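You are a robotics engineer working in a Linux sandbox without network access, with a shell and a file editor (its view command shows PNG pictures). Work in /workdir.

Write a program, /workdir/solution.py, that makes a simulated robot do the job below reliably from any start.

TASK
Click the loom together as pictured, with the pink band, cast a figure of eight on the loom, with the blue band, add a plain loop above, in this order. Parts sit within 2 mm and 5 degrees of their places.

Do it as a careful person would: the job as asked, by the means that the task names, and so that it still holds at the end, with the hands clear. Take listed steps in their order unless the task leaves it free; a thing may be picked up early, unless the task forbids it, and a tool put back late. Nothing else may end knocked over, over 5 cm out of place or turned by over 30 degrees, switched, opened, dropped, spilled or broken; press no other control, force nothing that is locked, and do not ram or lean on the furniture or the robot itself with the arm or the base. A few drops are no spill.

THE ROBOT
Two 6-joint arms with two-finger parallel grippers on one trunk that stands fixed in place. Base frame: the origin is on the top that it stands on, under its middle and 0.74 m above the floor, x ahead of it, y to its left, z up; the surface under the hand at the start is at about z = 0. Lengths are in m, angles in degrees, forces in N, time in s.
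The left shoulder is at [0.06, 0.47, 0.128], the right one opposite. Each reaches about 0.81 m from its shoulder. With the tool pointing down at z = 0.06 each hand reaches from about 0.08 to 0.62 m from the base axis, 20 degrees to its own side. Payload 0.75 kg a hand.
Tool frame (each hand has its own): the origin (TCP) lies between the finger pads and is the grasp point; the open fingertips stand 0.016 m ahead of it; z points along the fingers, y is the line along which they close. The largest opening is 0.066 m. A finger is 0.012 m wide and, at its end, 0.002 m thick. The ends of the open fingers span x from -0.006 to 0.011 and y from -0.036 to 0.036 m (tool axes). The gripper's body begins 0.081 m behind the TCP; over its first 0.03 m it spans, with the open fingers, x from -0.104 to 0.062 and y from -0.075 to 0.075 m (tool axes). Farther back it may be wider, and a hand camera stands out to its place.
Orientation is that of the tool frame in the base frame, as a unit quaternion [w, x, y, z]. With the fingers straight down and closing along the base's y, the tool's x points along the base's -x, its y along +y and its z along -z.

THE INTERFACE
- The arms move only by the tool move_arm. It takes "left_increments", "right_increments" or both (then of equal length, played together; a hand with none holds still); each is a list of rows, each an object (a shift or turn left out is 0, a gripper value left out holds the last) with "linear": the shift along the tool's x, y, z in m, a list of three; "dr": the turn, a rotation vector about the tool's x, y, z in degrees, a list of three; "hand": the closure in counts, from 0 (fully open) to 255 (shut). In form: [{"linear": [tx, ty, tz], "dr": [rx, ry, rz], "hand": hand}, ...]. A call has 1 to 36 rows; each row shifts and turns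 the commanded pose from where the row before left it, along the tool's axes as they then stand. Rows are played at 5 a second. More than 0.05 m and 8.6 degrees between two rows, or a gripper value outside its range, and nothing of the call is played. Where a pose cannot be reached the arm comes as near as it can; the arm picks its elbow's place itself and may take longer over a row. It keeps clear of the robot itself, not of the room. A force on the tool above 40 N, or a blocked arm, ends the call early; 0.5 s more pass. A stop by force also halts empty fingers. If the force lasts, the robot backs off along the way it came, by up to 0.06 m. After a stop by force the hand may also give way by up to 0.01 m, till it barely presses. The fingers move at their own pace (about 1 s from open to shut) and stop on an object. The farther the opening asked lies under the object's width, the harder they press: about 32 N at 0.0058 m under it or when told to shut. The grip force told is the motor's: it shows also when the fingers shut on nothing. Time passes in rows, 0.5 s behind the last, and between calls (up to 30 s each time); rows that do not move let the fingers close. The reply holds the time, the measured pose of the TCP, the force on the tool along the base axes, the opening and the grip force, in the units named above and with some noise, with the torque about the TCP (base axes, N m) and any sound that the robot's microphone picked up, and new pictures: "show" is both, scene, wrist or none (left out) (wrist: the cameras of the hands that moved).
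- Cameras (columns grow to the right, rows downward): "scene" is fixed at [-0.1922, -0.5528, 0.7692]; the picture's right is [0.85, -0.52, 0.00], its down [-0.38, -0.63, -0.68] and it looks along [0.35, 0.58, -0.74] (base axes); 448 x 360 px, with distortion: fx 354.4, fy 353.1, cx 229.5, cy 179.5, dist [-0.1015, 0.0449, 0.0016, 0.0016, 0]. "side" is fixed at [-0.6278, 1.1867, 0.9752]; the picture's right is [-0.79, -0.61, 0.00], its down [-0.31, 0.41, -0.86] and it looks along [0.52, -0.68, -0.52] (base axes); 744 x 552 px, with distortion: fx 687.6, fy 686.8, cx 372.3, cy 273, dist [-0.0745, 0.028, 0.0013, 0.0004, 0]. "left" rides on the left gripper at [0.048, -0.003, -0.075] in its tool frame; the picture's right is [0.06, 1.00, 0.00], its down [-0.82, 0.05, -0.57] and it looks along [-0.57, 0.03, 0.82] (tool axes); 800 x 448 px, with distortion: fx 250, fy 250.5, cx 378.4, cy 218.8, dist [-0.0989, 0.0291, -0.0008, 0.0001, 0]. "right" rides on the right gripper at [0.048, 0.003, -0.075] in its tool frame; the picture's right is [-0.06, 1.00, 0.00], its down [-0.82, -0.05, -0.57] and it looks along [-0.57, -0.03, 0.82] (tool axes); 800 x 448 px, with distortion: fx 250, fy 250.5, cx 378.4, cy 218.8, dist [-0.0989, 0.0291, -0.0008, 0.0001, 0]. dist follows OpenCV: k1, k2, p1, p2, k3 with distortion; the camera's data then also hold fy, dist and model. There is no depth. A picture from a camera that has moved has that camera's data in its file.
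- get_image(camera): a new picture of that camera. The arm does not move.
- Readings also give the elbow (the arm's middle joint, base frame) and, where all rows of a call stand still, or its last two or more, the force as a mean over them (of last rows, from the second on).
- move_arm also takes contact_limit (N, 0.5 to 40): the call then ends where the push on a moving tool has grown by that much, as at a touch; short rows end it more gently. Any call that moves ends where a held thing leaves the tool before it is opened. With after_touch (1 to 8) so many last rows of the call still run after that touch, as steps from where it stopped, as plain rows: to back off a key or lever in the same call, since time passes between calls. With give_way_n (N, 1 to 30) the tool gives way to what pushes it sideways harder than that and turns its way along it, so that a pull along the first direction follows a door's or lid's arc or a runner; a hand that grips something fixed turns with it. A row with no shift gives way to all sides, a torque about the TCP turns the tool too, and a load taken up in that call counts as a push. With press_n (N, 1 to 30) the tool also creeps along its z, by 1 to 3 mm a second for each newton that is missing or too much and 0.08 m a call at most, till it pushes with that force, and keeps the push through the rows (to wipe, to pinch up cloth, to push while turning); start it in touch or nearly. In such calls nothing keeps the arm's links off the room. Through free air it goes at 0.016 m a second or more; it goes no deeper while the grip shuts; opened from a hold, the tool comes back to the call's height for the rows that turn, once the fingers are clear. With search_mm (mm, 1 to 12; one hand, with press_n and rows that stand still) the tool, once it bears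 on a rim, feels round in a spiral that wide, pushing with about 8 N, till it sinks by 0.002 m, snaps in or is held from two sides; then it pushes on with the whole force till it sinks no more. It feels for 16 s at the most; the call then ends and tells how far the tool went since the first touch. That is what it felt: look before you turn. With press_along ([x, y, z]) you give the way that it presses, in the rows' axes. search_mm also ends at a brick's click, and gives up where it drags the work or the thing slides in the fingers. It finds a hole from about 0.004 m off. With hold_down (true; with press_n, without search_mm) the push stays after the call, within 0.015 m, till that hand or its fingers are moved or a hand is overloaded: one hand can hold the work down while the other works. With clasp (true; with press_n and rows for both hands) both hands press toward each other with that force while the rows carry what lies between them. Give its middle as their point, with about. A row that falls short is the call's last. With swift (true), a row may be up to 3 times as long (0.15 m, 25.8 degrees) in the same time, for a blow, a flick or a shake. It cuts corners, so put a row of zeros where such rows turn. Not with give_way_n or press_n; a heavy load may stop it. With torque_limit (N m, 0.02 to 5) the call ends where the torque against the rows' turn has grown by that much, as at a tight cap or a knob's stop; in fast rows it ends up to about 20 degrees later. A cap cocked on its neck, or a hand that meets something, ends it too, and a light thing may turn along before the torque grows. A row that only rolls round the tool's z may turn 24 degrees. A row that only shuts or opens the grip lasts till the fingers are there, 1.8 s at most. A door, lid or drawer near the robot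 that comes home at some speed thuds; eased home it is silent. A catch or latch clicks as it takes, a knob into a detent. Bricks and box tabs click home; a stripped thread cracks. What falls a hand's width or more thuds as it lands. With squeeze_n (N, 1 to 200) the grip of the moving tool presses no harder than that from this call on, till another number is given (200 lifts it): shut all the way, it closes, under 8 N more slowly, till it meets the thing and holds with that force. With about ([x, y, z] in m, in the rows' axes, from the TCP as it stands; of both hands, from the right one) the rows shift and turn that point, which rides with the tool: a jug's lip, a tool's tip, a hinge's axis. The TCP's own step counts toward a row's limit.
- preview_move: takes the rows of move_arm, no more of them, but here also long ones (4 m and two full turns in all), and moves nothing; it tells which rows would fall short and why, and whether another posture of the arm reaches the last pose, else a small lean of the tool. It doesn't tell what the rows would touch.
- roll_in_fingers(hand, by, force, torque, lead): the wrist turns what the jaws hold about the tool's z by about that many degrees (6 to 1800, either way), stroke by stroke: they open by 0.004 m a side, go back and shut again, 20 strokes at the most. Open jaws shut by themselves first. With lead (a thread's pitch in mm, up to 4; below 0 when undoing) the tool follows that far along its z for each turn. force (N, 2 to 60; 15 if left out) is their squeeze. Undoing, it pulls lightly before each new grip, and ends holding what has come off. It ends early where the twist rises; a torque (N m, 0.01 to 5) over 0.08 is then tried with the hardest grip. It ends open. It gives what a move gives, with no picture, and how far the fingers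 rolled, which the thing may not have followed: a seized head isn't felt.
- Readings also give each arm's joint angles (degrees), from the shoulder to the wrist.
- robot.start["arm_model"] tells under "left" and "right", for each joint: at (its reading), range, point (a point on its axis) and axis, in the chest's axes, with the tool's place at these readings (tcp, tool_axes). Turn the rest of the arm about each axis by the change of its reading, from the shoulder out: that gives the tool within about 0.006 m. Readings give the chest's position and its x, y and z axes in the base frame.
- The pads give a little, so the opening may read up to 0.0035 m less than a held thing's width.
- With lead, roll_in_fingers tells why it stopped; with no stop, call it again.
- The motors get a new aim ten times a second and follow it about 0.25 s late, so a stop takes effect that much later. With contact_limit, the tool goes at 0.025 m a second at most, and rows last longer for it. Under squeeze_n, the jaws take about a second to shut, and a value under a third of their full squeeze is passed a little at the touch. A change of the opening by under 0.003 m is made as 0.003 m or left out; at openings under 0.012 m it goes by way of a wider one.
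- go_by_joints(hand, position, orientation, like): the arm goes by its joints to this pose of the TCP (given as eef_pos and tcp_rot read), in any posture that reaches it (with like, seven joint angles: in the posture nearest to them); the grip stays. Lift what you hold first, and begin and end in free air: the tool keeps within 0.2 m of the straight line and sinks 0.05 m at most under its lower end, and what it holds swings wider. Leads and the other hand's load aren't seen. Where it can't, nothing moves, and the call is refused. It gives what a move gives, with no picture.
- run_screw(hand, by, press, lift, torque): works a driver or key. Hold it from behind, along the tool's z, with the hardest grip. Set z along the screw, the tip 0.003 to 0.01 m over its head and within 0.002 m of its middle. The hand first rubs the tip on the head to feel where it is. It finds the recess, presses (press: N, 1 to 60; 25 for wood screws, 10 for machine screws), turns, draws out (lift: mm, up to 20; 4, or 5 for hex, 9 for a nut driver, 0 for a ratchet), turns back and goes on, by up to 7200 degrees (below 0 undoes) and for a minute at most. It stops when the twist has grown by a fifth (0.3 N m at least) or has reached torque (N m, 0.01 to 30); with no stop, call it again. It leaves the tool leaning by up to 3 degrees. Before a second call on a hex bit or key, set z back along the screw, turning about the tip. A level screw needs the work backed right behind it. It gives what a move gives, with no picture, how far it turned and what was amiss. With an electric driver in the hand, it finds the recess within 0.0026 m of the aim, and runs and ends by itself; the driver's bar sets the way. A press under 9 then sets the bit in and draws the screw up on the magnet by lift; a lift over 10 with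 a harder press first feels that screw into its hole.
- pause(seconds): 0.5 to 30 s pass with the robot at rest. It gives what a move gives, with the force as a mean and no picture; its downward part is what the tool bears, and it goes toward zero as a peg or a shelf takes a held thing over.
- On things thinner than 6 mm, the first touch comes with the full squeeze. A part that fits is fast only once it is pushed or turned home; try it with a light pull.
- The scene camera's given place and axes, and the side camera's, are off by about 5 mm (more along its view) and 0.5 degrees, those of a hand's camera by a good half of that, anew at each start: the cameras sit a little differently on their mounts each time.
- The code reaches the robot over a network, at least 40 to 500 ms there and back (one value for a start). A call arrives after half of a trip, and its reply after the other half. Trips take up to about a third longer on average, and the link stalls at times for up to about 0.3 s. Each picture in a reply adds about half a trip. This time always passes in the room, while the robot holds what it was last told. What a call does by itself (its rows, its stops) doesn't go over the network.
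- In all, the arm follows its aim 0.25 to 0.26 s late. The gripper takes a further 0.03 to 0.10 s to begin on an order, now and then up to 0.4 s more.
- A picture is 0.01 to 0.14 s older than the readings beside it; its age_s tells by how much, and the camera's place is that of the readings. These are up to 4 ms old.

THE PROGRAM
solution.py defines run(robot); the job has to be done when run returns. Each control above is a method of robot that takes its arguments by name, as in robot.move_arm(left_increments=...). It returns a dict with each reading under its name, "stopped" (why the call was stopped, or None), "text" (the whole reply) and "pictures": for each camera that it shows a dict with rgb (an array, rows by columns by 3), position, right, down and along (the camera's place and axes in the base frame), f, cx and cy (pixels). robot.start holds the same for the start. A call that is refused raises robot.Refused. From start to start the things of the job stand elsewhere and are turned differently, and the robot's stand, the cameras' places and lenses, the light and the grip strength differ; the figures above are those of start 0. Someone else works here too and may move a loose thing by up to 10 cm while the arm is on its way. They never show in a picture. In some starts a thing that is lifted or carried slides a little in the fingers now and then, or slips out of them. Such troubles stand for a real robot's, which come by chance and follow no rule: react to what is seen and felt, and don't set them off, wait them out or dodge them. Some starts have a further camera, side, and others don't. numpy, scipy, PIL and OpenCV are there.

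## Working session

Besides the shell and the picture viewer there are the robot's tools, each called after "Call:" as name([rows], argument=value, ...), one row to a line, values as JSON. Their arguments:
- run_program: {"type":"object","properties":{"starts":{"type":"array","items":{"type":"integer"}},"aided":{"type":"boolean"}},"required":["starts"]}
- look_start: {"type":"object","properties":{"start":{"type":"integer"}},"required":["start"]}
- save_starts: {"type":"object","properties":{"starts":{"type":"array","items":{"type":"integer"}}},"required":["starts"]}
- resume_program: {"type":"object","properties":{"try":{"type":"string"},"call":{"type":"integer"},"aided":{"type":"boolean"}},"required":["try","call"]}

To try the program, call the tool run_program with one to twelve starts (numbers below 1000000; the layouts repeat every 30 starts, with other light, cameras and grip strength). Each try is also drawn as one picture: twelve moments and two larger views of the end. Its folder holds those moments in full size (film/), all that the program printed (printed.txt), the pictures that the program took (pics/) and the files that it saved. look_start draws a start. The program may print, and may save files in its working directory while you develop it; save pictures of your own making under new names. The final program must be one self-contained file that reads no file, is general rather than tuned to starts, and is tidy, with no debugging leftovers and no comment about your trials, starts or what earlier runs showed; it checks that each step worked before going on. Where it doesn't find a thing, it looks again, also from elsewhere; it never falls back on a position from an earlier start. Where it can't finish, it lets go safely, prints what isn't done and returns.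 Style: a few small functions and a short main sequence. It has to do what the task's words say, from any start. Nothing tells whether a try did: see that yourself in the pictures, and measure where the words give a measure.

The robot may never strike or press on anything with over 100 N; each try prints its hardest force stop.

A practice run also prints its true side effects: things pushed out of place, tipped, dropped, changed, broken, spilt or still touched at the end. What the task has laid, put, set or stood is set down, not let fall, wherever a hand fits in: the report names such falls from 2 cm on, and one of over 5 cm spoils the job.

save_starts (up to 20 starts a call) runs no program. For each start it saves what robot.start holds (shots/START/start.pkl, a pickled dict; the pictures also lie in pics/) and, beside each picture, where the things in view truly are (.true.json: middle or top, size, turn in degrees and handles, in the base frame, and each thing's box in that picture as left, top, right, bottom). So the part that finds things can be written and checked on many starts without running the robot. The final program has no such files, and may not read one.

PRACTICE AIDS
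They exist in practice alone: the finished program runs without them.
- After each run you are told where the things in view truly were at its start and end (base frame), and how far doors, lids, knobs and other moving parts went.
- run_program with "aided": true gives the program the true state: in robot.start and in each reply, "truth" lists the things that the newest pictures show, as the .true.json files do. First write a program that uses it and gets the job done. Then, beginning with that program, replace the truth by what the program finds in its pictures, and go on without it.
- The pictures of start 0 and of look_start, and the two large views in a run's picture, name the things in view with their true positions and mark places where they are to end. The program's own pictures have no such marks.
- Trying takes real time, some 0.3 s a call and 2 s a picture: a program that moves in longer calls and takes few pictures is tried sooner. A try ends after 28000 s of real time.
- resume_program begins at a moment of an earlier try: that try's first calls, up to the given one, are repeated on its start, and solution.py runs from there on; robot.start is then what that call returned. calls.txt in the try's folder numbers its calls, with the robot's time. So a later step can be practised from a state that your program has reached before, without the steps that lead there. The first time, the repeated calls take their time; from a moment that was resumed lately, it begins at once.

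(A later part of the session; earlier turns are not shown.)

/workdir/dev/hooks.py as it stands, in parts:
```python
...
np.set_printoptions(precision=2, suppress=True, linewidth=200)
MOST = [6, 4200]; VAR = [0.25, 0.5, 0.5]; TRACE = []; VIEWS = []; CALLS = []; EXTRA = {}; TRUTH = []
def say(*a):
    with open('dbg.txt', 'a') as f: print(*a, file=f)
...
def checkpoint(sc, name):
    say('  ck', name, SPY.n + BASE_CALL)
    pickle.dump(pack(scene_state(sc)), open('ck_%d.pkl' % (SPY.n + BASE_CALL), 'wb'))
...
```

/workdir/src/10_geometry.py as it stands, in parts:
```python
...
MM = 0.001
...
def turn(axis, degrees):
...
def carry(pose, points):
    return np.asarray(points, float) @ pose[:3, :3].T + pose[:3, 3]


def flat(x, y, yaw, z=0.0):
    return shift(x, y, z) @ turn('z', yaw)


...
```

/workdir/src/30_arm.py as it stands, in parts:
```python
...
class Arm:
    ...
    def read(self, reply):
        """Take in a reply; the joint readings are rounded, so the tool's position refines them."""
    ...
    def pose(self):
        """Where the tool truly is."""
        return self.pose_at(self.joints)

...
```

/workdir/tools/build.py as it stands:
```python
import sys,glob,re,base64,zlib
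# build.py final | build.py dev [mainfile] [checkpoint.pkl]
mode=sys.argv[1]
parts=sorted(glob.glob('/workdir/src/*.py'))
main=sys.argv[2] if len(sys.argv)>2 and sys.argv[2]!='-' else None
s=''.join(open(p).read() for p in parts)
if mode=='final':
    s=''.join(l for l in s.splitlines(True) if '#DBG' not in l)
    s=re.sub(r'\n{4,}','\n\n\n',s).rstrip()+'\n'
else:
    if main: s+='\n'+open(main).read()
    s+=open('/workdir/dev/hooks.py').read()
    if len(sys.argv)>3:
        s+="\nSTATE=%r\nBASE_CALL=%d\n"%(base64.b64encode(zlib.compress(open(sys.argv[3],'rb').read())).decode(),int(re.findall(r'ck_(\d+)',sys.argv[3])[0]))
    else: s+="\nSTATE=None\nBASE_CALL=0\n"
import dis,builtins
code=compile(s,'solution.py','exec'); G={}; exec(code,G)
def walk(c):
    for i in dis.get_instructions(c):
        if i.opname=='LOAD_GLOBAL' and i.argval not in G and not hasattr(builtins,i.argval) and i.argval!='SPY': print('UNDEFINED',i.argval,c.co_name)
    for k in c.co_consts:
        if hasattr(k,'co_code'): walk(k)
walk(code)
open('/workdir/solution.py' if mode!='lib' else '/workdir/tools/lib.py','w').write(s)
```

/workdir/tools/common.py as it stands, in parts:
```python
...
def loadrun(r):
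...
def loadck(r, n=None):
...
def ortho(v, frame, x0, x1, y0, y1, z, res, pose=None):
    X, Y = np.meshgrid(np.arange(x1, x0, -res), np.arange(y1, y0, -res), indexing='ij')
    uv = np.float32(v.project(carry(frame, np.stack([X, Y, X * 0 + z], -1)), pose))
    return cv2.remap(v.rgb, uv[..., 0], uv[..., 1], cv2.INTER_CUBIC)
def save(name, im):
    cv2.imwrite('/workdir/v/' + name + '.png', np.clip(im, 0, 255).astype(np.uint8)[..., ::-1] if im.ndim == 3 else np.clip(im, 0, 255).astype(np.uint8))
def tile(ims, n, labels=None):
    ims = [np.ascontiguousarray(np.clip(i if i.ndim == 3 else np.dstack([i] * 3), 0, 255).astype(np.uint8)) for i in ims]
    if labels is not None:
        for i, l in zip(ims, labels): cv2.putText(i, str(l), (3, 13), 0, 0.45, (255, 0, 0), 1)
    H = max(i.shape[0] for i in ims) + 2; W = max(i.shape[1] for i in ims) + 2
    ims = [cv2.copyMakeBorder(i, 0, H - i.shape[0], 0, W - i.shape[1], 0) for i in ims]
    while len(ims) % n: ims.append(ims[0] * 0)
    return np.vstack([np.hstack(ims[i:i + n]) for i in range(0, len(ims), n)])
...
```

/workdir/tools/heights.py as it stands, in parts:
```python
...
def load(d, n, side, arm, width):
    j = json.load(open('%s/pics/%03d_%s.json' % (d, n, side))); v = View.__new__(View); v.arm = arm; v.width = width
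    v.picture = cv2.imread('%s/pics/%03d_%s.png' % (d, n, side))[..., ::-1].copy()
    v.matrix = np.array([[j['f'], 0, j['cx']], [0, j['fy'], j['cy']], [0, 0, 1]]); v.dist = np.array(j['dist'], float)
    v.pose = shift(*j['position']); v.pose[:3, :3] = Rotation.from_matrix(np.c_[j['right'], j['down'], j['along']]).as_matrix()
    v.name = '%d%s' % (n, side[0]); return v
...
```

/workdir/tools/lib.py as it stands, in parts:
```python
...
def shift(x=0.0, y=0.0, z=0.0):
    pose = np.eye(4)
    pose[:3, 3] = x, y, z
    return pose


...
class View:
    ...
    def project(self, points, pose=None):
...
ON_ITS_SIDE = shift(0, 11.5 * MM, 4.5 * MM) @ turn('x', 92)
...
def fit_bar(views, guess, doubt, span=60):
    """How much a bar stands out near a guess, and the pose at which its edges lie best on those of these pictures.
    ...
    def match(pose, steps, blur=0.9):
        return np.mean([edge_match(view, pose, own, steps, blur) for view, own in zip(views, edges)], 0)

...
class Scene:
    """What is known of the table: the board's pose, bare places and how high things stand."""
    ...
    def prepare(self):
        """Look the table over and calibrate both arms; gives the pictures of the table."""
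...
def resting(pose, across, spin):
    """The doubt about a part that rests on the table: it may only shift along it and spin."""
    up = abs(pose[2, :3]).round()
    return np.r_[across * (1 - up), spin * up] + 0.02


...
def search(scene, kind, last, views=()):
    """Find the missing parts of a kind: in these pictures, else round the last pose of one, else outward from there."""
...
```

View /workdir/v/a.png

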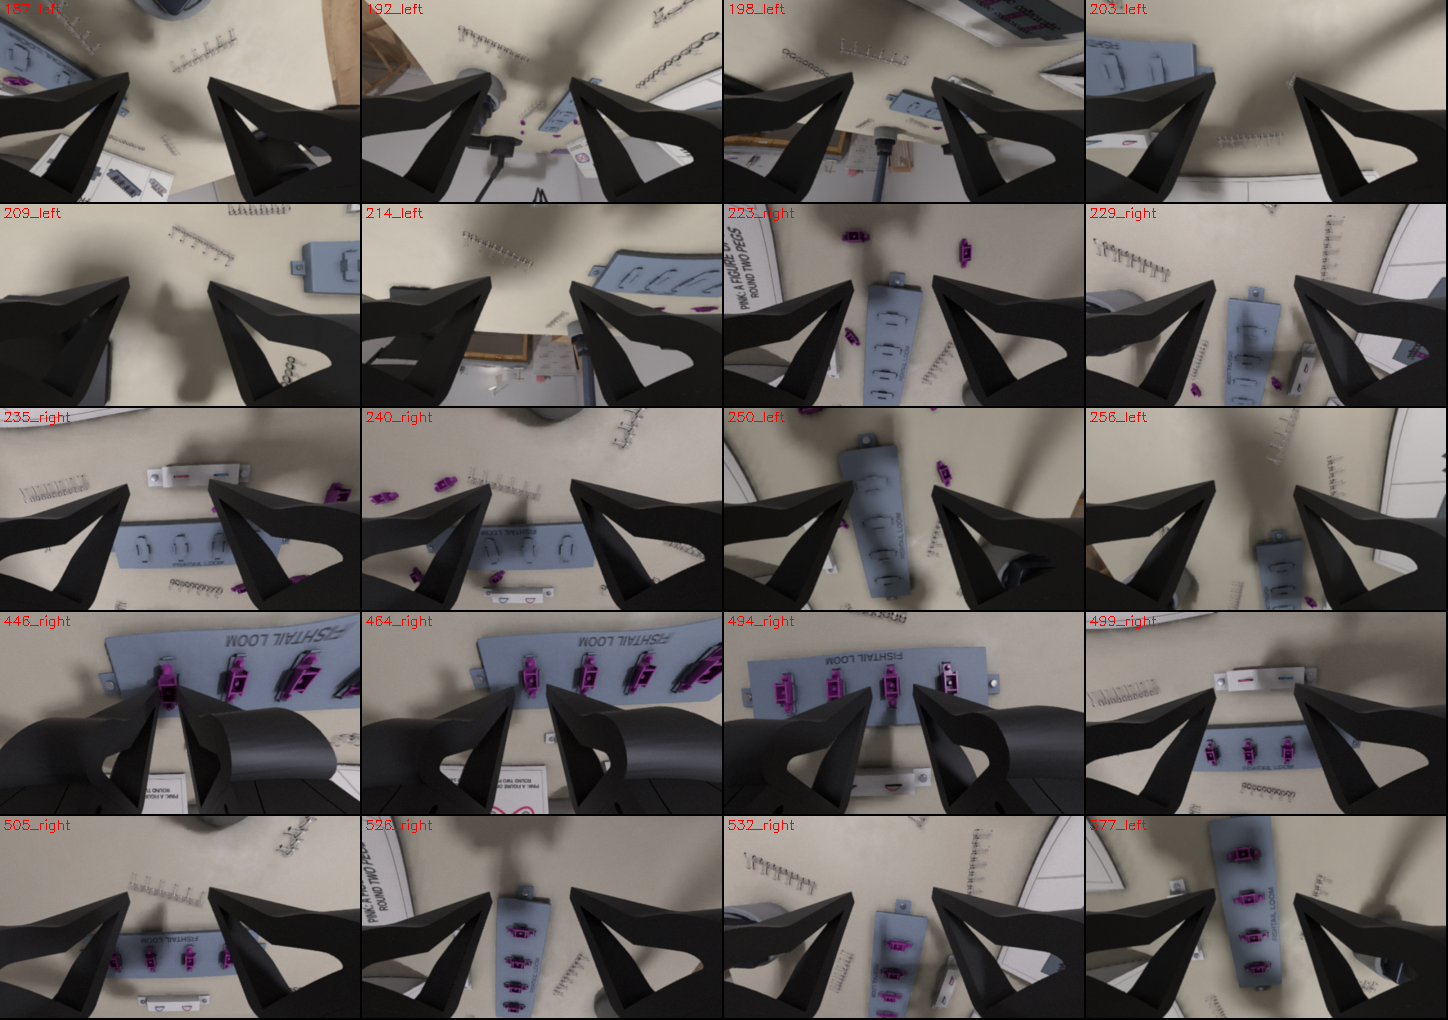

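```bash
cd /workdir && cat > dev/m28.py <<'EOF'

def run(robot):
    scene = Scene(robot)
    survey = scene.prepare()
    checkpoint(scene, 'prepared')
    for kind in (Cross, Bar):
        search(scene, kind, scene.board @ kind.rests[0], survey)
    say('found', [(p.name[0], p.middle * 1e3) for p in scene.loose])
EOF
sed -i 's/^MOST = \[6, 4200\]/MOST = [30, 9000]/' dev/hooks.py; python tools/build.py dev dev/m28.py; grep -h -A1 "  recognise" runs/063*/dbg.txt runs/055*/dbg.txt | grep -v "^--" | grep -A1 "\]\] \[" | cut -c1-260 | head -70
```

```text
  recognise ['l17', 'l18'] [[0.28, 0.21], [0.16, 0.04], [0.07, 0.08], [0.05, 0.13], [0.18, 0.08]] []
  hint [412. 282.] -52 (array([414.13, 283.52,   4.19]), -51, array([ 0.  ,  1.  , -0.03]))
  recognise ['r17', 'r18'] [[0.31, 0.2], [0.17, 0.05], [0.06, 0.11], [0.06, 0.27], [0.17, 0.24]] []
  hint [444. -58.] -100 (array([445.64, -58.95,   4.16]), -102, array([-0.  ,  1.  , -0.03]))
  recognise ['l19', 'l20'] [[0.28, 0.25], [0.16, 0.13], [0.04, 0.11], [0.07, 0.07], [0.13, 0.1]] []
  hint [384.  68.] -20 (array([383.72,  67.8 ,   4.09]), -16, array([ 0.  ,  1.  , -0.03]))
  recognise ['l21', 'l22'] [[0.26, 0.27], [0.11, 0.14], [0.04, 0.14], [0.04, 0.13], [0.14, 0.07]] []
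  hint [ 76. 182.] -108 (array([ 78.72, 181.48,   4.19]), -108, array([-0.  ,  1.  , -0.03]))
  recognise ['l32', 'l33'] [[0.09, 0.16], [0.17, 0.1], [0.13, 0.1], [0.44, 0.41], [0.43, 0.41]] []
  hint [206.  36.] -92 (array([207.25,  37.15,  11.51]), -89, array([-0., -0.,  1.]))
  recognise ['r34', 'r35'] [[0.11, 0.2], [0.26, 0.07], [0.17, 0.07], [0.46, 0.49], [0.46, 0.49]] []
  hint [206. -96.] -92 (array([210.88, -95.59,  11.51]), -92, array([-0., -0.,  1.]))
--
  recognise ['l15', 'l16'] [[0.27, 0.14], [0.11, 0.07], [0.07, 0.08], [0.09, 0.13], [0.06, 0.12]] []
  hint [362. 340.] 164 (array([365.68, 339.9 ,   4.07]), 164, array([-0.  ,  1.  , -0.03]))
  recognise ['l17', 'l18'] [[0.25, 0.25], [0.11, 0.13], [0.1, 0.12], [0.08, 0.13], [0.07, 0.12]] []
  hint [226. 346.] -116 (array([227.95, 349.06,   4.11]), -117, array([-0.  ,  1.  , -0.03]))
  recognise ['l19', 'l20'] [[0.24, 0.13], [0.12, 0.12], [0.12, 0.12], [0.08, 0.1], [0.1, 0.09]] []
  hint [178. 196.] -136 (array([177.2 , 198.69,   4.  ]), -136, array([ 0.  ,  1.  , -0.03]))
  recognise ['l21', 'l22'] [[0.01, 0.02], [0.02, 0.01], [0.02, 0.01], [0.01, 0.01], [0.02, 0.0]] []
  hint [-80. 270.] 88 None
  recognise ['r15', 'r16'] [[0.02, 0.01], [0.03, 0.01], [0.04, 0.02], [0.03, 0.01], [0.02, 0.02]] []
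  hint [ -76. -132.] 92 None
  recognise ['l23', 'l24'] [[0.31, 0.27], [0.16, 0.12], [0.05, 0.11], [0.04, 0.08], [0.1, 0.09]] []
  hint [434. 188.] 56 (array([440.64, 187.03,   3.88]), 53, array([-0.  ,  1.  , -0.03]))
  recognise ['l34', 'l35'] [[0.07, 0.11], [0.16, 0.07], [0.12, 0.06], [0.37, 0.45], [0.36, 0.46]] []
  hint [212.  82.] 88 (array([206.59,  87.6 ,  11.49]), 89, array([-0., -0.,  1.]))
  recognise ['l49', 'l50'] [[0.1, 0.21], [0.23, 0.14], [0.13, 0.15], [0.44, 0.5], [0.43, 0.5]] []
  hint [212.  64.] 92 (array([205.48,  69.49,  11.49]), 91, array([-0.,  0.,  1.]))
  recognise ['l59', 'l60'] [[0.28, 0.08], [0.09, 0.06], [0.14, 0.11], [0.11, 0.08], [0.07, 0.09]] []
  hint [390. 124.] 172 (array([390.23, 124.53,   4.08]), 173, array([ 0.  ,  1.  , -0.04]))
--
  recognise ['l15', 'l16'] [[0.27, 0.22], [0.13, 0.02], [0.05, 0.02], [0.08, 0.11], [0.08, 0.06]] []
  hint [412.   6.] -88 (array([413.49,   5.55,   4.15]), -89, array([-0.  ,  1.  , -0.04]))
  recognise ['l17', 'l18'] [[0.01, 0.08], [0.01, 0.09], [0.02, 0.01], [0.03, 0.04], [0.03, 0.1]] []
  hint [ 96. 144.] 156 None
  recognise ['l19', 'l20'] [[0.46, 0.39], [0.22, 0.18], [0.22, 0.17], [0.09, 0.14], [0.08, 0.16]] []
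  hint [228. 132.] 176 (array([228.88, 133.28,   4.06]), 176, array([ 0.  ,  1.  , -0.03]))
  recognise ['l21', 'l22'] [[0.3, 0.27], [0.15, 0.11], [0.09, 0.1], [0.08, 0.09], [0.09, 0.08]] []
  hint [304. 278.] -136 (array([304.5 , 280.61,   4.04]), -138, array([-0.  ,  1.  , -0.03]))
  recognise ['r15', 'r16'] [[0.1, 0.11], [0.13, 0.03], [0.01, 0.02], [0.11, 0.15], [0.09, 0.14]] []
  hint [ 436. -624.] 92 None
  recognise ['r17', 'r18'] [[0.04, 0.04], [0.04, 0.03], [0.02, 0.05], [0.07, 0.13], [0.07, 0.08]] []
  hint [ 458. -576.] 16 None
  recognise ['l23', 'l24'] [[0.06, 0.02], [0.09, 0.05], [0.01, 0.04], [0.02, 0.03], [0.07, 0.05]] [0.04, 0.03, 0.05, 0.02, 0.03, 0.05, 0.03]
  hint [272.  16.] -92 None
  recognise ['r21', 'r22'] [[0.22, 0.25], [0.24, 0.2], [0.24, 0.12], [0.23, 0.31], [0.23, 0.31]] [0.21, 0.21, 0.1, 0.25, 0.23, 0.24, 0.23]
  hint [236. -36.] -88 (array([240.53, -29.23,  11.5 ]), -89, array([ 0., -0.,  1.]))
  recognise ['l27', 'l28'] [[0.09, 0.38], [0.09, 0.1], [0.04, 0.17], [0.08, 0.14], [0.06, 0.12]] []
  hint [ 44. 204.] 156 (array([ 41.89, 202.38,   4.18]), 154, array([-0.  ,  1.  , -0.03]))
  recognise ['r43', 'r44'] [[0.13, 0.1], [0.08, 0.1], [0.12, 0.1], [0.26, 0.4], [0.27, 0.41]] []
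  hint [158. -32.] -88 (array([162.24, -32.44,  11.49]), -91, array([0., 0., 1.]))
  recognise ['r51', 'r52'] [[0.11, 0.08], [0.16, 0.13], [0.13, 0.07], [0.47, 0.4], [0.46, 0.4]] []
  hint [162. -34.] 92 (array([161.54, -29.4 ,  11.49]), 93, array([-0.,  0.,  1.]))
  recognise ['r63', 'r64'] [[0.35, 0.3], [0.13, 0.09], [0.11, 0.09], [0.01, 0.09], [0.07, 0.09]] []
  hint [136. -34.] -88 (array([132.29, -28.99,   3.97]), -91, array([-0.  ,  1.  , -0.03]))
--
  recognise ['r15', 'r16'] [[0.36, 0.35], [0.1, 0.18], [0.09, 0.17], [0.07, 0.13], [0.07, 0.13]] []
  hint [126. -64.] -84 (array([124.18, -62.15,   4.04]), -86, array([-0.  ,  1.  , -0.03]))
  recognise ['l15', 'l16'] [[0.29, 0.25], [0.14, 0.08], [0.09, 0.1], [0.04, 0.11], [0.04, 0.11]] [0.04, 0.08, 0.02, 0.27, 0.09, 0.2, 0.09]
  hint [268. 194.] -92 (array([269.71, 194.41,   4.16]), -94, array([-0.  ,  1.  , -0.03]))
  recognise ['l17', 'l18'] [[0.35, 0.4], [0.12, 0.08], [0.1, 0.18], [0.11, 0.12], [0.11, 0.12]] []
  hint [252. 402.] 136 (array([252.45, 403.08,   4.06]), 135, array([-0.  ,  1.  , -0.03]))
  recognise ['l19', 'l20'] [[0.32, 0.28], [0.17, 0.07], [0.12, 0.12], [0.15, 0.12], [0.22, 0.11]] []
  hint [ 26. 166.] -12 (array([ 27.47, 165.45,   4.09]), -12, array([ 0.  ,  1.  , -0.03]))
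  recognise ['l30', 'l31'] [[0.15, 0.21], [0.17, 0.12], [0.26, 0.13], [0.47, 0.46], [0.47, 0.47]] []
  hint [108.  72.] -92 (array([113.65,  71.48,  11.5 ]), -92, array([-0.,  0.,  1.]))
  recognise ['r34', 'r35'] [[0.34, 0.32], [0.1, 0.17], [0.1, 0.14], [0.1, 0.09], [0.1, 0.07]] []
  hint [126. -62.] -84 (array([124.41, -61.69,   4.05]), -85, array([-0.  ,  1.  , -0.03]))
  recognise ['r42', 'r43'] [[0.08, 0.18], [0.18, 0.11], [0.2, 0.07], [0.45, 0.55], [0.44, 0.55]] []
```

Call:
run_program(starts=[143])

```text
start 143: the program ran to its end; ended at 387 s after 178 calls; force stops 0; side effects: none; picture: runs/084_start143/film.png
truly, at the start (base frame, m): cross piece middle [0.124, -0.173, 0.005], turned -159.0 degrees; cross piece middle [0.14, -0.284, 0.005], turned -166.0 degrees; cross piece middle [0.304, -0.118, 0.005], turned -142.0 degrees; cross piece middle [0.304, -0.286, 0.005], turned 97.0 degrees; peg bar middle [0.129, -0.078, 0.004], turned -108.0 degrees; peg bar middle [0.035, 0.099, 0.004], turned -17.0 degrees; peg bar middle [0.339, 0.142, 0.004], turned 98.0 degrees; peg bar middle [0.256, 0.241, 0.004], turned -115.0 degrees; loom board middle [0.235, -0.08, 0.009], turned -90.0 degrees; leaflet middle [0.514, 0.197, 0.133], turned -86.0 degrees; cast-on chart middle [0.499, -0.3, 0.089], turned -90.0 degrees
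truly, at the end (base frame, m): cross piece middle [0.124, -0.173, 0.005], turned -159.0 degrees; cross piece middle [0.14, -0.284, 0.005], turned -166.0 degrees; cross piece middle [0.304, -0.118, 0.005], turned -142.0 degrees; cross piece middle [0.304, -0.286, 0.005], turned 97.0 degrees; peg bar middle [0.129, -0.078, 0.004], turned -108.0 degrees; peg bar middle [0.035, 0.099, 0.004], turned -17.0 degrees; peg bar middle [0.339, 0.142, 0.004], turned 98.0 degrees; peg bar middle [0.256, 0.241, 0.004], turned -115.0 degrees; pink band middle [0.345, -0.054, 0.015]; loom board middle [0.235, -0.08, 0.009], turned -90.0 degrees; blue band middle [0.345, -0.106, 0.015]; leaflet middle [0.514, 0.197, 0.133], turned -86.0 degrees; cast-on chart middle [0.499, -0.3, 0.089], turned -90.0 degrees; notebook middle [0.535, -0.64, 0.007], turned -82.0 degrees
cpu 55 calls 178 t 386
```

```bash
cd /workdir && cp dev/final_076.py solution.py; cut -c1-260 runs/084_start143/dbg.txt; cat src/20_view.py | sed -n 1,100p; ls tools
```

```text
calib 25 24 79
  ck prepared 125
 search [array([ 0.23, -0.08])]
  recognise ['r2', 'r3', 'r4', 'r5', 'r6'] [[0.93, 0.85, 0.86, 0.84, 0.72], [0.73, 0.79, 0.84, 0.81, 0.7], [0.71, 0.6, 0.68, 0.55, 0.62], [0.85, 0.62, 0.74, 0.61, 0.62], [0.88, 0.74, 0.85, 0.79, 0.73], [0.87, 0.74, 0.85, 0.77, 0.72], [0.87, 0.74, 0.85, 0.77, 0
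  recognise ['r15', 'r16'] [[0.92, 0.9], [0.55, 0.85], [0.86, 0.61], [0.67, 0.52], [0.94, 0.91], [0.0, 0.0], [0.0, 0.0], [0.0, 0.0], [0.94, 0.91], [0.0, 0.0], [0.0, 0.0], [0.0, 0.0], [0.0, 0.0], [0.0, 0.0], [0.0, 0.0], [0.0, 0.0]]
  hint [ 298.56 -118.33] 128 (array([ 300.03, -117.69,    4.39]), 127, array([ 0., -0.,  1.]))
  recognise ['r5', 'r6'] [[0.89, 0.85], [0.84, 0.8], [0.74, 0.64], [0.79, 0.68]]
  hint [ 118.35 -172.63] 112 (array([ 119.29, -172.78,    4.4 ]), 112, array([-0., -0.,  1.]))
  recognise ['r1', 'r2', 'r3', 'r5', 'r6'] [[0.93, 0.95, 0.93, 0.88, 0.78], [0.82, 0.65, 0.61, 0.71, 0.78], [0.66, 0.88, 0.62, 0.86, 0.83], [0.77, 0.73, 0.9, 0.81, 0.75]]
  hint [ 297.3  -288.17] -172 (array([ 299.44, -285.97,    4.4 ]), -174, array([0., 0., 1.]))
  recognise ['r4', 'r5', 'r6'] [[0.92, 0.88, 0.77], [0.73, 0.82, 0.83], [0.76, 0.77, 0.68], [0.84, 0.82, 0.64]]
  hint [ 133.15 -282.04] 105 (array([ 134.49, -283.86,    4.4 ]), 102, array([0., 0., 1.]))
 search [array([ 0.23, -0.07])]
  recognise ['r17', 'r18'] [[0.26, 0.25], [0.1, 0.14], [0.1, 0.14], [0.03, 0.09], [0.11, 0.1]] []
  hint [124. -80.] -108 (array([123.63, -77.43,   4.06]), -109, array([-0.  ,  1.  , -0.03]))
  recognise ['l15', 'l16'] [[0.16, 0.21], [0.07, 0.18], [0.07, 0.18], [0.05, 0.2], [0.2, 0.19]] []
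  hint [ 30. 102.] -20 (array([27.21, 89.27, 11.5 ]), -15, array([-0.,  0.,  1.]))
  recognise ['l17', 'l18'] [[0.28, 0.15], [0.2, 0.2], [0.05, 0.2], [0.07, 0.19], [0.12, 0.17]] []
  hint [330. 146.] 92 (array([335.48, 140.9 ,   3.9 ]), 96, array([ 0.  ,  1.  , -0.03]))
  recognise ['l19', 'l20'] [[0.34, 0.2], [0.15, 0.12], [0.15, 0.08], [0.12, 0.12], [0.12, 0.11]] []
  hint [252. 240.] -116 (array([252.84, 241.06,   4.11]), -116, array([ 0.  ,  1.  , -0.03]))
found [('c', array([ 300.03, -117.69,    4.39])), ('c', array([ 119.29, -172.78,    4.4 ])), ('c', array([ 299.44, -285.97,    4.4 ])), ('c', array([ 134.49, -283.86,    4.4 ])), ('p', array([123.63, -77.43,   4.06])), ('p', array([27.21, 89.27, 11.5 ])), ('p'

# ---------------------------------------------------------------- pictures

# Silhouette edges of one finger near its tip: two ends and the outward side (tool axes, mm).
FINGER_EDGES = np.array([[[9.0, 1.5, 16.0], [14.34, 12.34, -10.0], [1, 1, 0]],
                         [[-1.44, -0.03, 16.0], [-16.0, 4.02, -24.0], [0, -1, 0]]]) * MM


class View:
    """A hand camera's picture and where it was taken from."""

    def __init__(self, arm, picture):
        self.arm, self.joints, self.width = arm, arm.joints.copy(), arm.width
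        self.picture = picture['rgb']
        self.matrix = np.array([[picture['f'], 0, picture['cx']],
                                [0, picture.get('fy', picture['f']), picture['cy']], [0, 0, 1]])
        self.dist = np.array(picture.get('dist', np.zeros(5)), float)
        self.pose = arm.pose @ arm.mount

    @property
    def rgb(self):
        return np.float32(self.picture)

    def project(self, points, pose=None):
        local = carry(inv(self.pose if pose is None else pose), points)
        depth = np.maximum(local[..., 2], 1e-3)
        x, y = np.clip(local[..., 0] / depth, -3, 3), np.clip(local[..., 1] / depth, -3, 3)
        k1, k2, p1, p2, k3 = self.dist
        r = x * x + y * y
        gain = 1 + r * (k1 + r * (k2 + r * k3))
        bent = np.stack([x * gain + 2 * p1 * x * y + p2 * (r + 2 * x * x),
                         y * gain + p1 * (r + 2 * y * y) + 2 * p2 * x * y], -1)
        return bent * self.matrix[[0, 1], [0, 1]] + self.matrix[:2, 2]

    def on_plane(self, pixels, height):
        """Where the rays through these pixels meet a level plane."""
        rays = cv2.undistortPointsIter(np.array(pixels, float).reshape(-1, 1, 2), self.matrix, self.dist,
                                       None, None, (cv2.TERM_CRITERIA_COUNT, 30, 0)).reshape(-1, 2)
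        rays = np.c_[rays, np.ones(len(rays))] @ self.pose[:3, :3].T
        return self.pose[:3, 3] + rays * (height - self.pose[2, 3]) / np.minimum(rays[:, 2:], -1e-3)

    def tints(self, rgb=None):
        """How much bluer and how much more magenta than the table each pixel is."""
        red, green, blue = np.moveaxis(np.log((self.rgb if rgb is None else rgb) + 4), -1, 0)
        return blue - red - self.arm.table_tint[0], (red + blue) / 2 - green - self.arm.table_tint[1]

    @cached_property
    def free(self):
        """The pixels that the hand's own fingers do not cover."""
        rows, columns = self.picture.shape[:2]
        hidden = np.zeros((rows, columns), np.uint8)
        (tip, outer, _), (heel, inner, _) = FINGER_EDGES
        for side in (-1, 1):
            points = (np.array([inner, heel, tip * [0.8, 0, 1.05], outer]) + [0, self.width / 2, 0]) * [1, side, 1]
            a, b, c, d = self.project(points, self.arm.mount)
            border = columns * (side > 0)
            outline = [a + (a - b) * 3, a, b, c, d, [border, d[1] - 15], [border, 2 * rows]]
            cv2.fillPoly(hidden, [np.int32(outline)], 1)
        return np.float32(1 - cv2.dilate(hidden, np.ones((7, 7), np.uint8)))

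    @cached_property
    def grain(self):
        """Each pixel's edge as a vector at twice the angle of its normal, longer (up to 1) the clearer it is."""
        down, right = np.gradient(cv2.GaussianBlur(np.log(self.rgb.mean(-1) + 8), (0, 0), 0.65))
        power = down ** 2 + right ** 2
        gain = cv2.erode(self.free, np.ones((3, 3))) / (power + 6 * np.median(power) + 1e-9)
        return np.float32(np.dstack([right ** 2 - down ** 2, 2 * right * down]) * gain[..., None])

    @cached_property
    def sparkle(self):
        """Fine detail, which gives a clear bar away on the plain table."""
        grey = cv2.GaussianBlur(self.rgb.mean(-1), (0, 0), 0.7)
        plain = np.float32(cv2.medianBlur(np.uint8(grey), 7))
        detail = abs(grey - plain)
        return cv2.GaussianBlur(np.clip(20 * (detail - 2 * np.median(detail) - 0.5) / (plain + 20), 0, 1), (0, 0), 1)


def sample(image, pixels):
    """An image's values at rows of pixels; they are 0 outside it."""
    pixels = np.float32(pixels)
    return cv2.remap(image, pixels[..., 0], pixels[..., 1], cv2.INTER_LINEAR)


def find_edges(view, pose, points, tangents, outward, reach, judge):
    """Search across projected model edges for the step that judge(colours) describes.

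    judge gives a level that is high inside, and which samples may be inside and outside.
    """
    pixels = view.project(points, pose)
    along = view.project(points + 1e-4 * tangents, pose) - pixels
    normals = along[:, ::-1] * [1, -1] / (norm(along, axis=1, keepdims=True) + 1e-12)
    normals *= np.sign(((view.project(points + 1e-4 * outward, pose) - pixels) * normals).sum(1))[:, None]
    steps = np.arange(-reach - 3, reach + 3.1, 0.5)
    level, inside, outside = judge(sample(view.rgb, pixels[:, None] + steps[:, None] * normals[:, None]))
    drop = (level[:, 4:-8] - level[:, 8:-4]) * (inside[:, :-12] & outside[:, 12:])
    best, rows = drop.argmax(1), np.arange(len(points))
    ramp = level[rows[:, None], best[:, None] + np.arange(13)]
    share = np.clip((ramp - ramp[:, -1:]) / (ramp[:, :1] - ramp[:, -1:] + 1e-9), 0, 1)
    found = pixels + normals * (steps[best] + 0.5 * (share.sum(1) - 0.5))[:, None]
    good = (drop[rows, best] > 0.08) & (found > 6).all(1) & (found < np.array(view.picture.shape[1::-1]) - 6).all(1)
band.py
bands.py
barset.py
base0.py
bt.py
build.py
bz.py
calls.py
clr.py
common.py
dbg.txt
dirdata.py
dirdata63.py
dirshow.py
dirtest.py
dirtest2.py
dirtest3.py
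dirtest4.py
dirtest5.py
dirtest6.py
ed.py
edit1.py
finalviews.py
grid.py
heights.py
hmap.py
kin.py
last.py
lastfinal.py
lib.py
mont.py
moves.py
show.py
sum.py
survey.py
t1.py
t10.py
t100.py
t101.py
t102.py
t103.py
t104.py
t105.py
t106.py
t107.py
t11.py
t12.py
t13.py
t14.py
t15.py
t16.py
t17.py
t18.py
t19.py
t2.py
t20.py
t21.py
t22.py
t23.py
t24.py
t25.py
t26.py
t27.py
t28.py
t29.py
t3.py
t30.py
t31.py
t32.py
t33.py
t34.py
t35.py
t36.py
t37.py
t38.py
t39.py
t4.py
t40.py
t41.py
t42.py
t43.py
t44.py
t45.py
t46.py
t47.py
t48.py
t49.py
t5.py
t50.py
t51.py
t52.py
t53.py
t54.py
t55.py
t56.py
t57.py
t58.py
t59.py
t6.py
t60.py
t61.py
t62.py
t63.py
t64.py
t65.py
t66.py
t67.py
t68.py
t69.py
t7.py
t70.py
t71.py
t72.py
t73.py
t74.py
t75.py
t76.py
t77.py
t78.py
t8.py
t80.py
t81.py
t82.py
t83.py
t84.py
t85.py
t86.py
t87.py
t88.py
t89.py
t9.py
t90.py
t91.py
t92.py
t93.py
t94.py
t95.py
t96.py
t97.py
t98.py
t99.py
truth.py
vis0.py
```

```bash
cd /workdir && cat > /tmp/rec.py <<'EOF'
import glob,re,json,numpy as np,ast
rows=[]
for f in sorted(glob.glob('runs/05[3-9]*/dbg.txt')+glob.glob('runs/06*/dbg.txt')+glob.glob('runs/084*/dbg.txt')):
    st=int(f.split('start')[1].split('/')[0]); L=open(f).read().split('\n')
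    if not any(l.startswith('found') for l in L) or not L[0].startswith('calib'): continue
    T=[]
    for g in glob.glob('shots/%d/pics/*.true.json'%(st%30)):
        t=json.load(open(g)); t=t if isinstance(t,list) else t.get('things',t)
        T+=[x['centre'][:2] for x in t if 'bar' in x['name']]
    T=np.array(T)*1e3
    for i,l in enumerate(L):
        if l.startswith('found'): break
        m=re.match(r'  recognise (\[.*?\]) (\[\[.*\]\]) (\[.*\])',l)
        if m and L[i+1].startswith('  hint'):
            sc=ast.literal_eval(m.group(2)); h=np.array(re.findall(r'-?[\d.]+',L[i+1])[:2],float)
            d=np.linalg.norm(T-h,axis=1).min()
            sums=np.array([sum(r) for r in sc]); o=np.argsort(-sums)
            rows.append((f[5:17],d<35,round(d),o[0],round(sums[o[0]]/max(len(sc[0]),1),3),round((sums[o[0]]-sums[o[1]])/max(len(sc[0]),1),3),max(sc[o[0]],default=0),len(sc[0]),'None' in L[i+1],h))
real=[r for r in rows if r[1]]; fake=[r for r in rows if not r[1]]
print(len(real),len(fake))
print('real, weakest'); [print(*r) for r in sorted(real,key=lambda r:r[4])[:14]]
print('real, not row 0'); [print(*r) for r in real if r[3]!=0]
print('fake, strongest'); [print(*r) for r in sorted(fake,key=lambda r:-r[4])[:8]]
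EOF
python /tmp/rec.py; cat tools/finalviews.py | head -40; sed -n 1,40p tools/common.py
```

```text
88 6
real, weakest
063_start104 True 4 4 0.065 0.015 0.1 2 True [ 96. 144.]
055_start25/ True 4 0 0.16 0.03 0.23 2 False [338. 148.]
063_start103 True 3 0 0.185 0.065 0.24 2 False [178. 196.]
055_start29/ True 6 0 0.19 0.02 0.27 2 False [364. 158.]
055_start23/ True 5 0 0.195 0.035 0.21 2 False [ 30. 100.]
057_start100 True 3 0 0.195 0.095 0.27 2 False [354.  90.]
063_start108 True 8 0 0.195 0.075 0.25 2 False [212. 268.]
063_start109 True 3 0 0.195 0.1 0.21 2 False [314. -18.]
084_start143 True 6 4 0.195 0.01 0.2 2 False [ 30. 102.]
063_start106 True 10 0 0.2 0.05 0.25 2 False [ 16. 104.]
063_start106 True 17 0 0.2 0.055 0.26 2 False [326. 142.]
055_start23/ True 6 0 0.205 0.12 0.27 2 False [250. 240.]
063_start103 True 5 0 0.205 0.095 0.27 2 False [362. 340.]
063_start107 True 1 0 0.215 0.05 0.28 2 False [302. 150.]
real, not row 0
063_start104 True 4 4 0.065 0.015 0.1 2 True [ 96. 144.]
084_start143 True 6 4 0.195 0.01 0.2 2 False [ 30. 102.]
fake, strongest
063_start104 False 168 3 0.27 0.0 0.31 2 False [236. -36.]
063_start104 False 625 3 0.13 0.015 0.15 2 True [ 436. -624.]
063_start104 False 579 3 0.1 0.025 0.13 2 True [ 458. -576.]
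063_start104 False 123 1 0.07 0.01 0.09 2 True [272.  16.]
063_start103 False 418 2 0.03 0.01 0.04 2 True [ -76. -132.]
063_start103 False 269 0 0.015 0.0 0.02 2 True [-80. 270.]
from common import *
class FakeArm: pass
def num(f): return int(os.path.basename(f).split('_')[0])
def fview(f, tint):
    j=json.load(open(f[:-4]+'.json')); j['rgb']=cv2.imread(f)[...,::-1].copy()
    a=FakeArm(); a.joints=np.zeros(6); a.width=FULL_OPEN; a.table_tint=tint
    cam=shift(*j['position']); cam[:3,:3]=Rotation.from_matrix(np.c_[j['right'],j['down'],j['along']]).as_matrix()
    a.mount=shift(0.048,-0.003,-0.075); a.mount[:3,:3]=Rotation.from_matrix(np.c_[[0.06,1,0],[-0.82,0.05,-0.57],[-0.57,0.03,0.82]]).as_matrix()
    a.pose=cam@inv(a.mount); v=View(a,j); v.name=os.path.basename(f)[:-4]; return v
def tint_of(fs):
    return np.median(np.concatenate([np.reshape([t[:150:4,200:600:4] for t in fview(f,np.zeros(2)).tints()],(2,-1)) for f in fs[1:7]],1),1)
def watch_views(d, board):
    """the left pictures from the watching place, posed by the board's outline"""
    fs=sorted(glob.glob(d+'/pics/*_left.png'),key=num); tint=tint_of(fs)
    last=np.array(json.load(open(fs[-1][:-4]+'.json'))['position']); out=[]
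    for f in fs[20:]:
        if norm(np.array(json.load(open(f[:-4]+'.json'))['position'])-last)<0.006:
            v=fview(f,tint); p=inv(board)@v.pose
            for s,r in ((15,(60,35,20,10,5,3)),(2,(8,4,3))): p,_,n=fit_board(v,p,[s]*3+[s/3]*3,r)
            v.pose=board@p; v.n=n; out.append(v)
    return out
def caster(board):
    c=Casting.__new__(Casting); c.pegs=board@flat(ROW,-0.09,-90,SEAT+PEG_TOP*MM); return c
import sys, pickle, glob, json, os
sys.path.insert(0, '/workdir/tools')
import numpy as np, cv2
import lib
from lib import *
np.set_printoptions(precision=2, suppress=True, linewidth=200)
def rundir(r):
    return '/workdir/runs/' + r if os.path.isdir('/workdir/runs/' + r) else sorted(glob.glob('/workdir/runs/%s*' % r))[-1]
def loadrun(r):
    d = rundir(r)
    log = pickle.load(open(d + '/log.pkl', 'rb'))
    pics = {s[0]: [f for f in sorted(glob.glob(d + '/pics/*_%s.png' % s), key=lambda f: int(os.path.basename(f).split('_')[0])) if not os.path.basename(f).startswith('000_')] for s in ('left', 'right')}
    for k in pics:
        n = sum(st['name'][0] == k for st in log['views'])
        if log['views'] and len(pics[k]) > n and log.get('resumed', True): pics[k] = pics[k][len(pics[k]) - max([int(st['name'][1:]) for st in log['views'] if st['name'][0] == k] or [0]):]
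    views = {}
    for st in log['views']:
        v = View.__new__(View); v.__dict__.update(st)
        a = Arm.__new__(Arm); a.__dict__.update(st['arm']); v.arm = a
        v.file = pics[v.name[0]][int(v.name[1:]) - 1]
        v.picture = cv2.imread(v.file)[..., ::-1].copy()
        views[v.name] = v
    return log, views
def loadck(r, n=None):
    d = rundir(r)
    fs = sorted(glob.glob(d + '/ck_*.pkl'), key=lambda f: int(f.split('_')[-1][:-4]))
    st = pickle.load(open(fs[-1] if n is None else (d + '/ck_%d.pkl' % n if n > 20 else fs[n]), 'rb'))
    sc = Scene.__new__(Scene); sc.loose = []; sc.seated = []; sc.__dict__.update(unpack(st['rest']) if 'fixed' in st['rest'] else st['rest']); sc.arms = []
    for x in st['arms']:
        a = Arm.__new__(Arm); a.__dict__.update(x); sc.arms.append(a)
    sc.__dict__.setdefault('failed', []); sc.middle = sc.board[1, 3]
    return sc
def ortho(v, frame, x0, x1, y0, y1, z, res, pose=None):
    X, Y = np.meshgrid(np.arange(x1, x0, -res), np.arange(y1, y0, -res), indexing='ij')
    uv = np.float32(v.project(carry(frame, np.stack([X, Y, X * 0 + z], -1)), pose))
    return cv2.remap(v.rgb, uv[..., 0], uv[..., 1], cv2.INTER_CUBIC)
def save(name, im):
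    cv2.imwrite('/workdir/v/' + name + '.png', np.clip(im, 0, 255).astype(np.uint8)[..., ::-1] if im.ndim == 3 else np.clip(im, 0, 255).astype(np.uint8))
def tile(ims, n, labels=None):
    ims = [np.ascontiguousarray(np.clip(i if i.ndim == 3 else np.dstack([i] * 3), 0, 255).astype(np.uint8)) for i in ims]
```

```bash
cd /workdir && python tools/build.py lib && cat > tools/t108.py <<'EOF'
from common import *
import builtins
lib.say=lambda *a: print(*a)
log,V=loadrun('084'); sc=loadck('084')
ims=[];lab=[]
for names,hint in ((('l15','l16'),(30,102,-20)),(('l17','l18'),(330,146,92)),(('l19','l20'),(252,240,-116))):
    place=flat(hint[0]*MM,hint[1]*MM,hint[2])
    for n in names:
        v=V[n]; eye=carry(inv(place),v.pose[:3,3])/MM
        print(n,eye.round(),norm(eye).round(), v.project(place[None,:3,3]).round())
        ims.append(ortho(v,place@turn('z',90),-0.03,0.03,-0.075,0.075,0.0045,0.00022)); lab.append(n)
save('a',tile(ims,2,lab))
EOF
python tools/t108.py
```

```text
l15 [ -1. -69. 185.] 197.0 [[418. 144.]]
l16 [ -0. 114. 161.] 198.0 [[293. 109.]]
l17 [   2. -114.  161.] 197.0 [[327. 120.]]
l18 [  1. 114. 163.] 199.0 [[372. 308.]]
l19 [   0. -114.  162.] 198.0 [[445.  97.]]
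l20 [ -0. 115. 161.] 198.0 [[305. 112.]]
```

View /workdir/v/a.png

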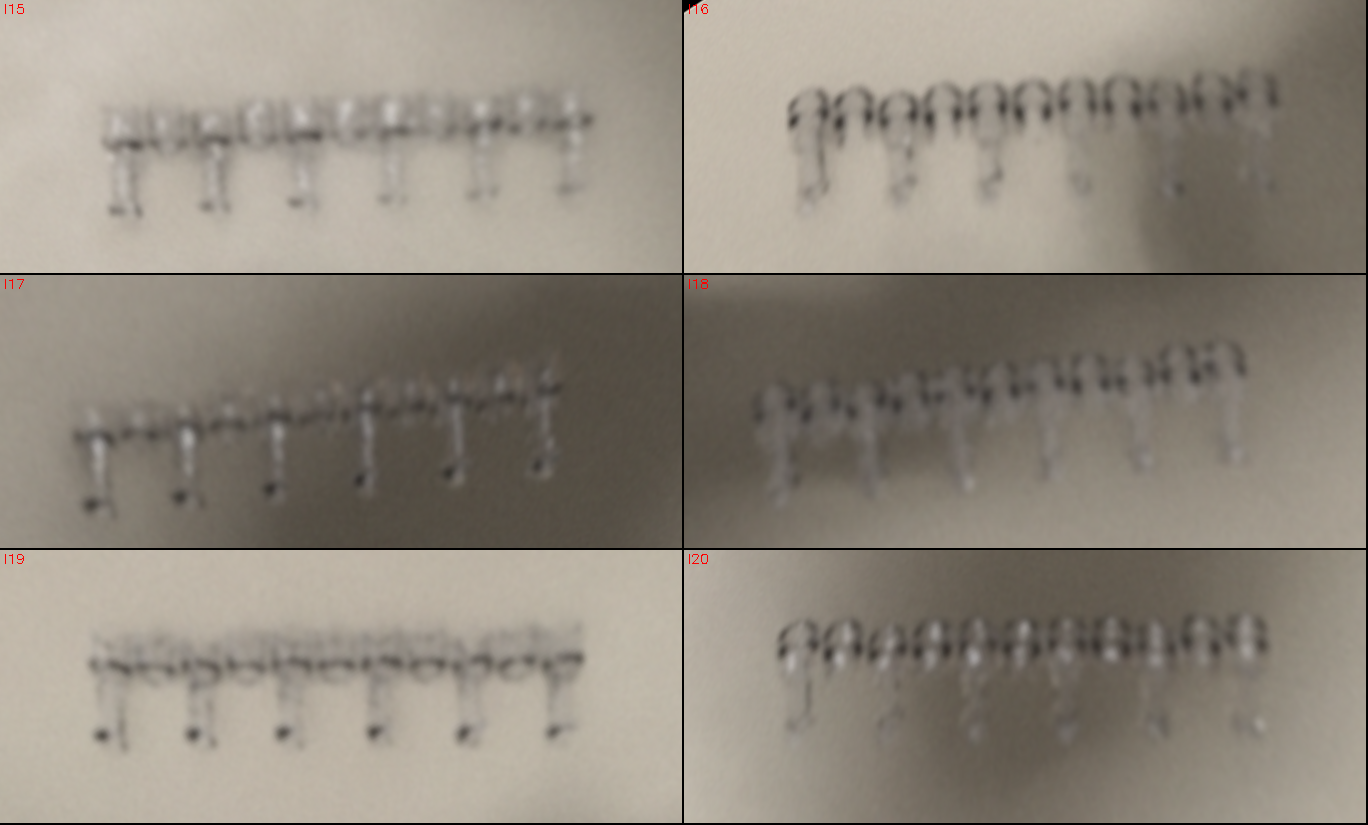

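```bash
cd /workdir && nproc && cat > tools/t109.py <<'EOF'
from common import *
import re, ast
from multiprocessing import Pool
lib.say=lambda *a: None
def one(f):
    run=f.split('/')[1]; out=[]
    L=open(f).read().split('\n')
    try: log,V=loadrun(run)
    except Exception as e: print(run,e); return out
    first=any(l.startswith('found') for l in L) and L[0].startswith('calib')
    for i,l in enumerate(L):
        if l.startswith('found'): first=False
        m=re.match(r'  recognise (\[.*?\]) (\[\[.*\]\]) (\[.*\])',l)
        if m and L[i+1].startswith('  hint'):
            names=ast.literal_eval(m.group(1)); h=np.array(re.findall(r'-?[\d.]+',L[i+1])[:3],float)
            if not names or any(n not in V for n in names): continue
            views=[V[n] for n in names]; place=flat(h[0]*MM,h[1]*MM,h[2])
            guesses = [place @ flat(0, aside * MM, yaw) @ ON_ITS_SIDE for aside, yaw in ((0, 0), (0, 180), (14, 180))]
            guesses += [place @ shift(0, aside * MM) for aside in (7, -4)]
            level=[[fit_bar([v], g, resting(g, 5, 3)) for v in views] for g in guesses]
            out.append(dict(run=run,first=first,names=names,hint=h,level=level,old=ast.literal_eval(m.group(2)),raised=ast.literal_eval(m.group(3)),line=L[i+1],after=L[i+2:i+8]))
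    return out
fs=sorted(glob.glob('runs/05[3-9]*/dbg.txt')+glob.glob('runs/06[0-6]*/dbg.txt')+glob.glob('runs/084*/dbg.txt'))
with Pool(2) as p: R=sum(p.map(one,fs,1),[])
pickle.dump(R,open('/tmp/rec.pkl','wb')); print(len(R))
EOF
cp tools/lib.py /tmp/lib_keep.py; (OMP_NUM_THREADS=1 nohup python tools/t109.py > /tmp/t109.out 2>&1 &) ; sleep 5; python tools/build.py dev -
```

```text
2
```

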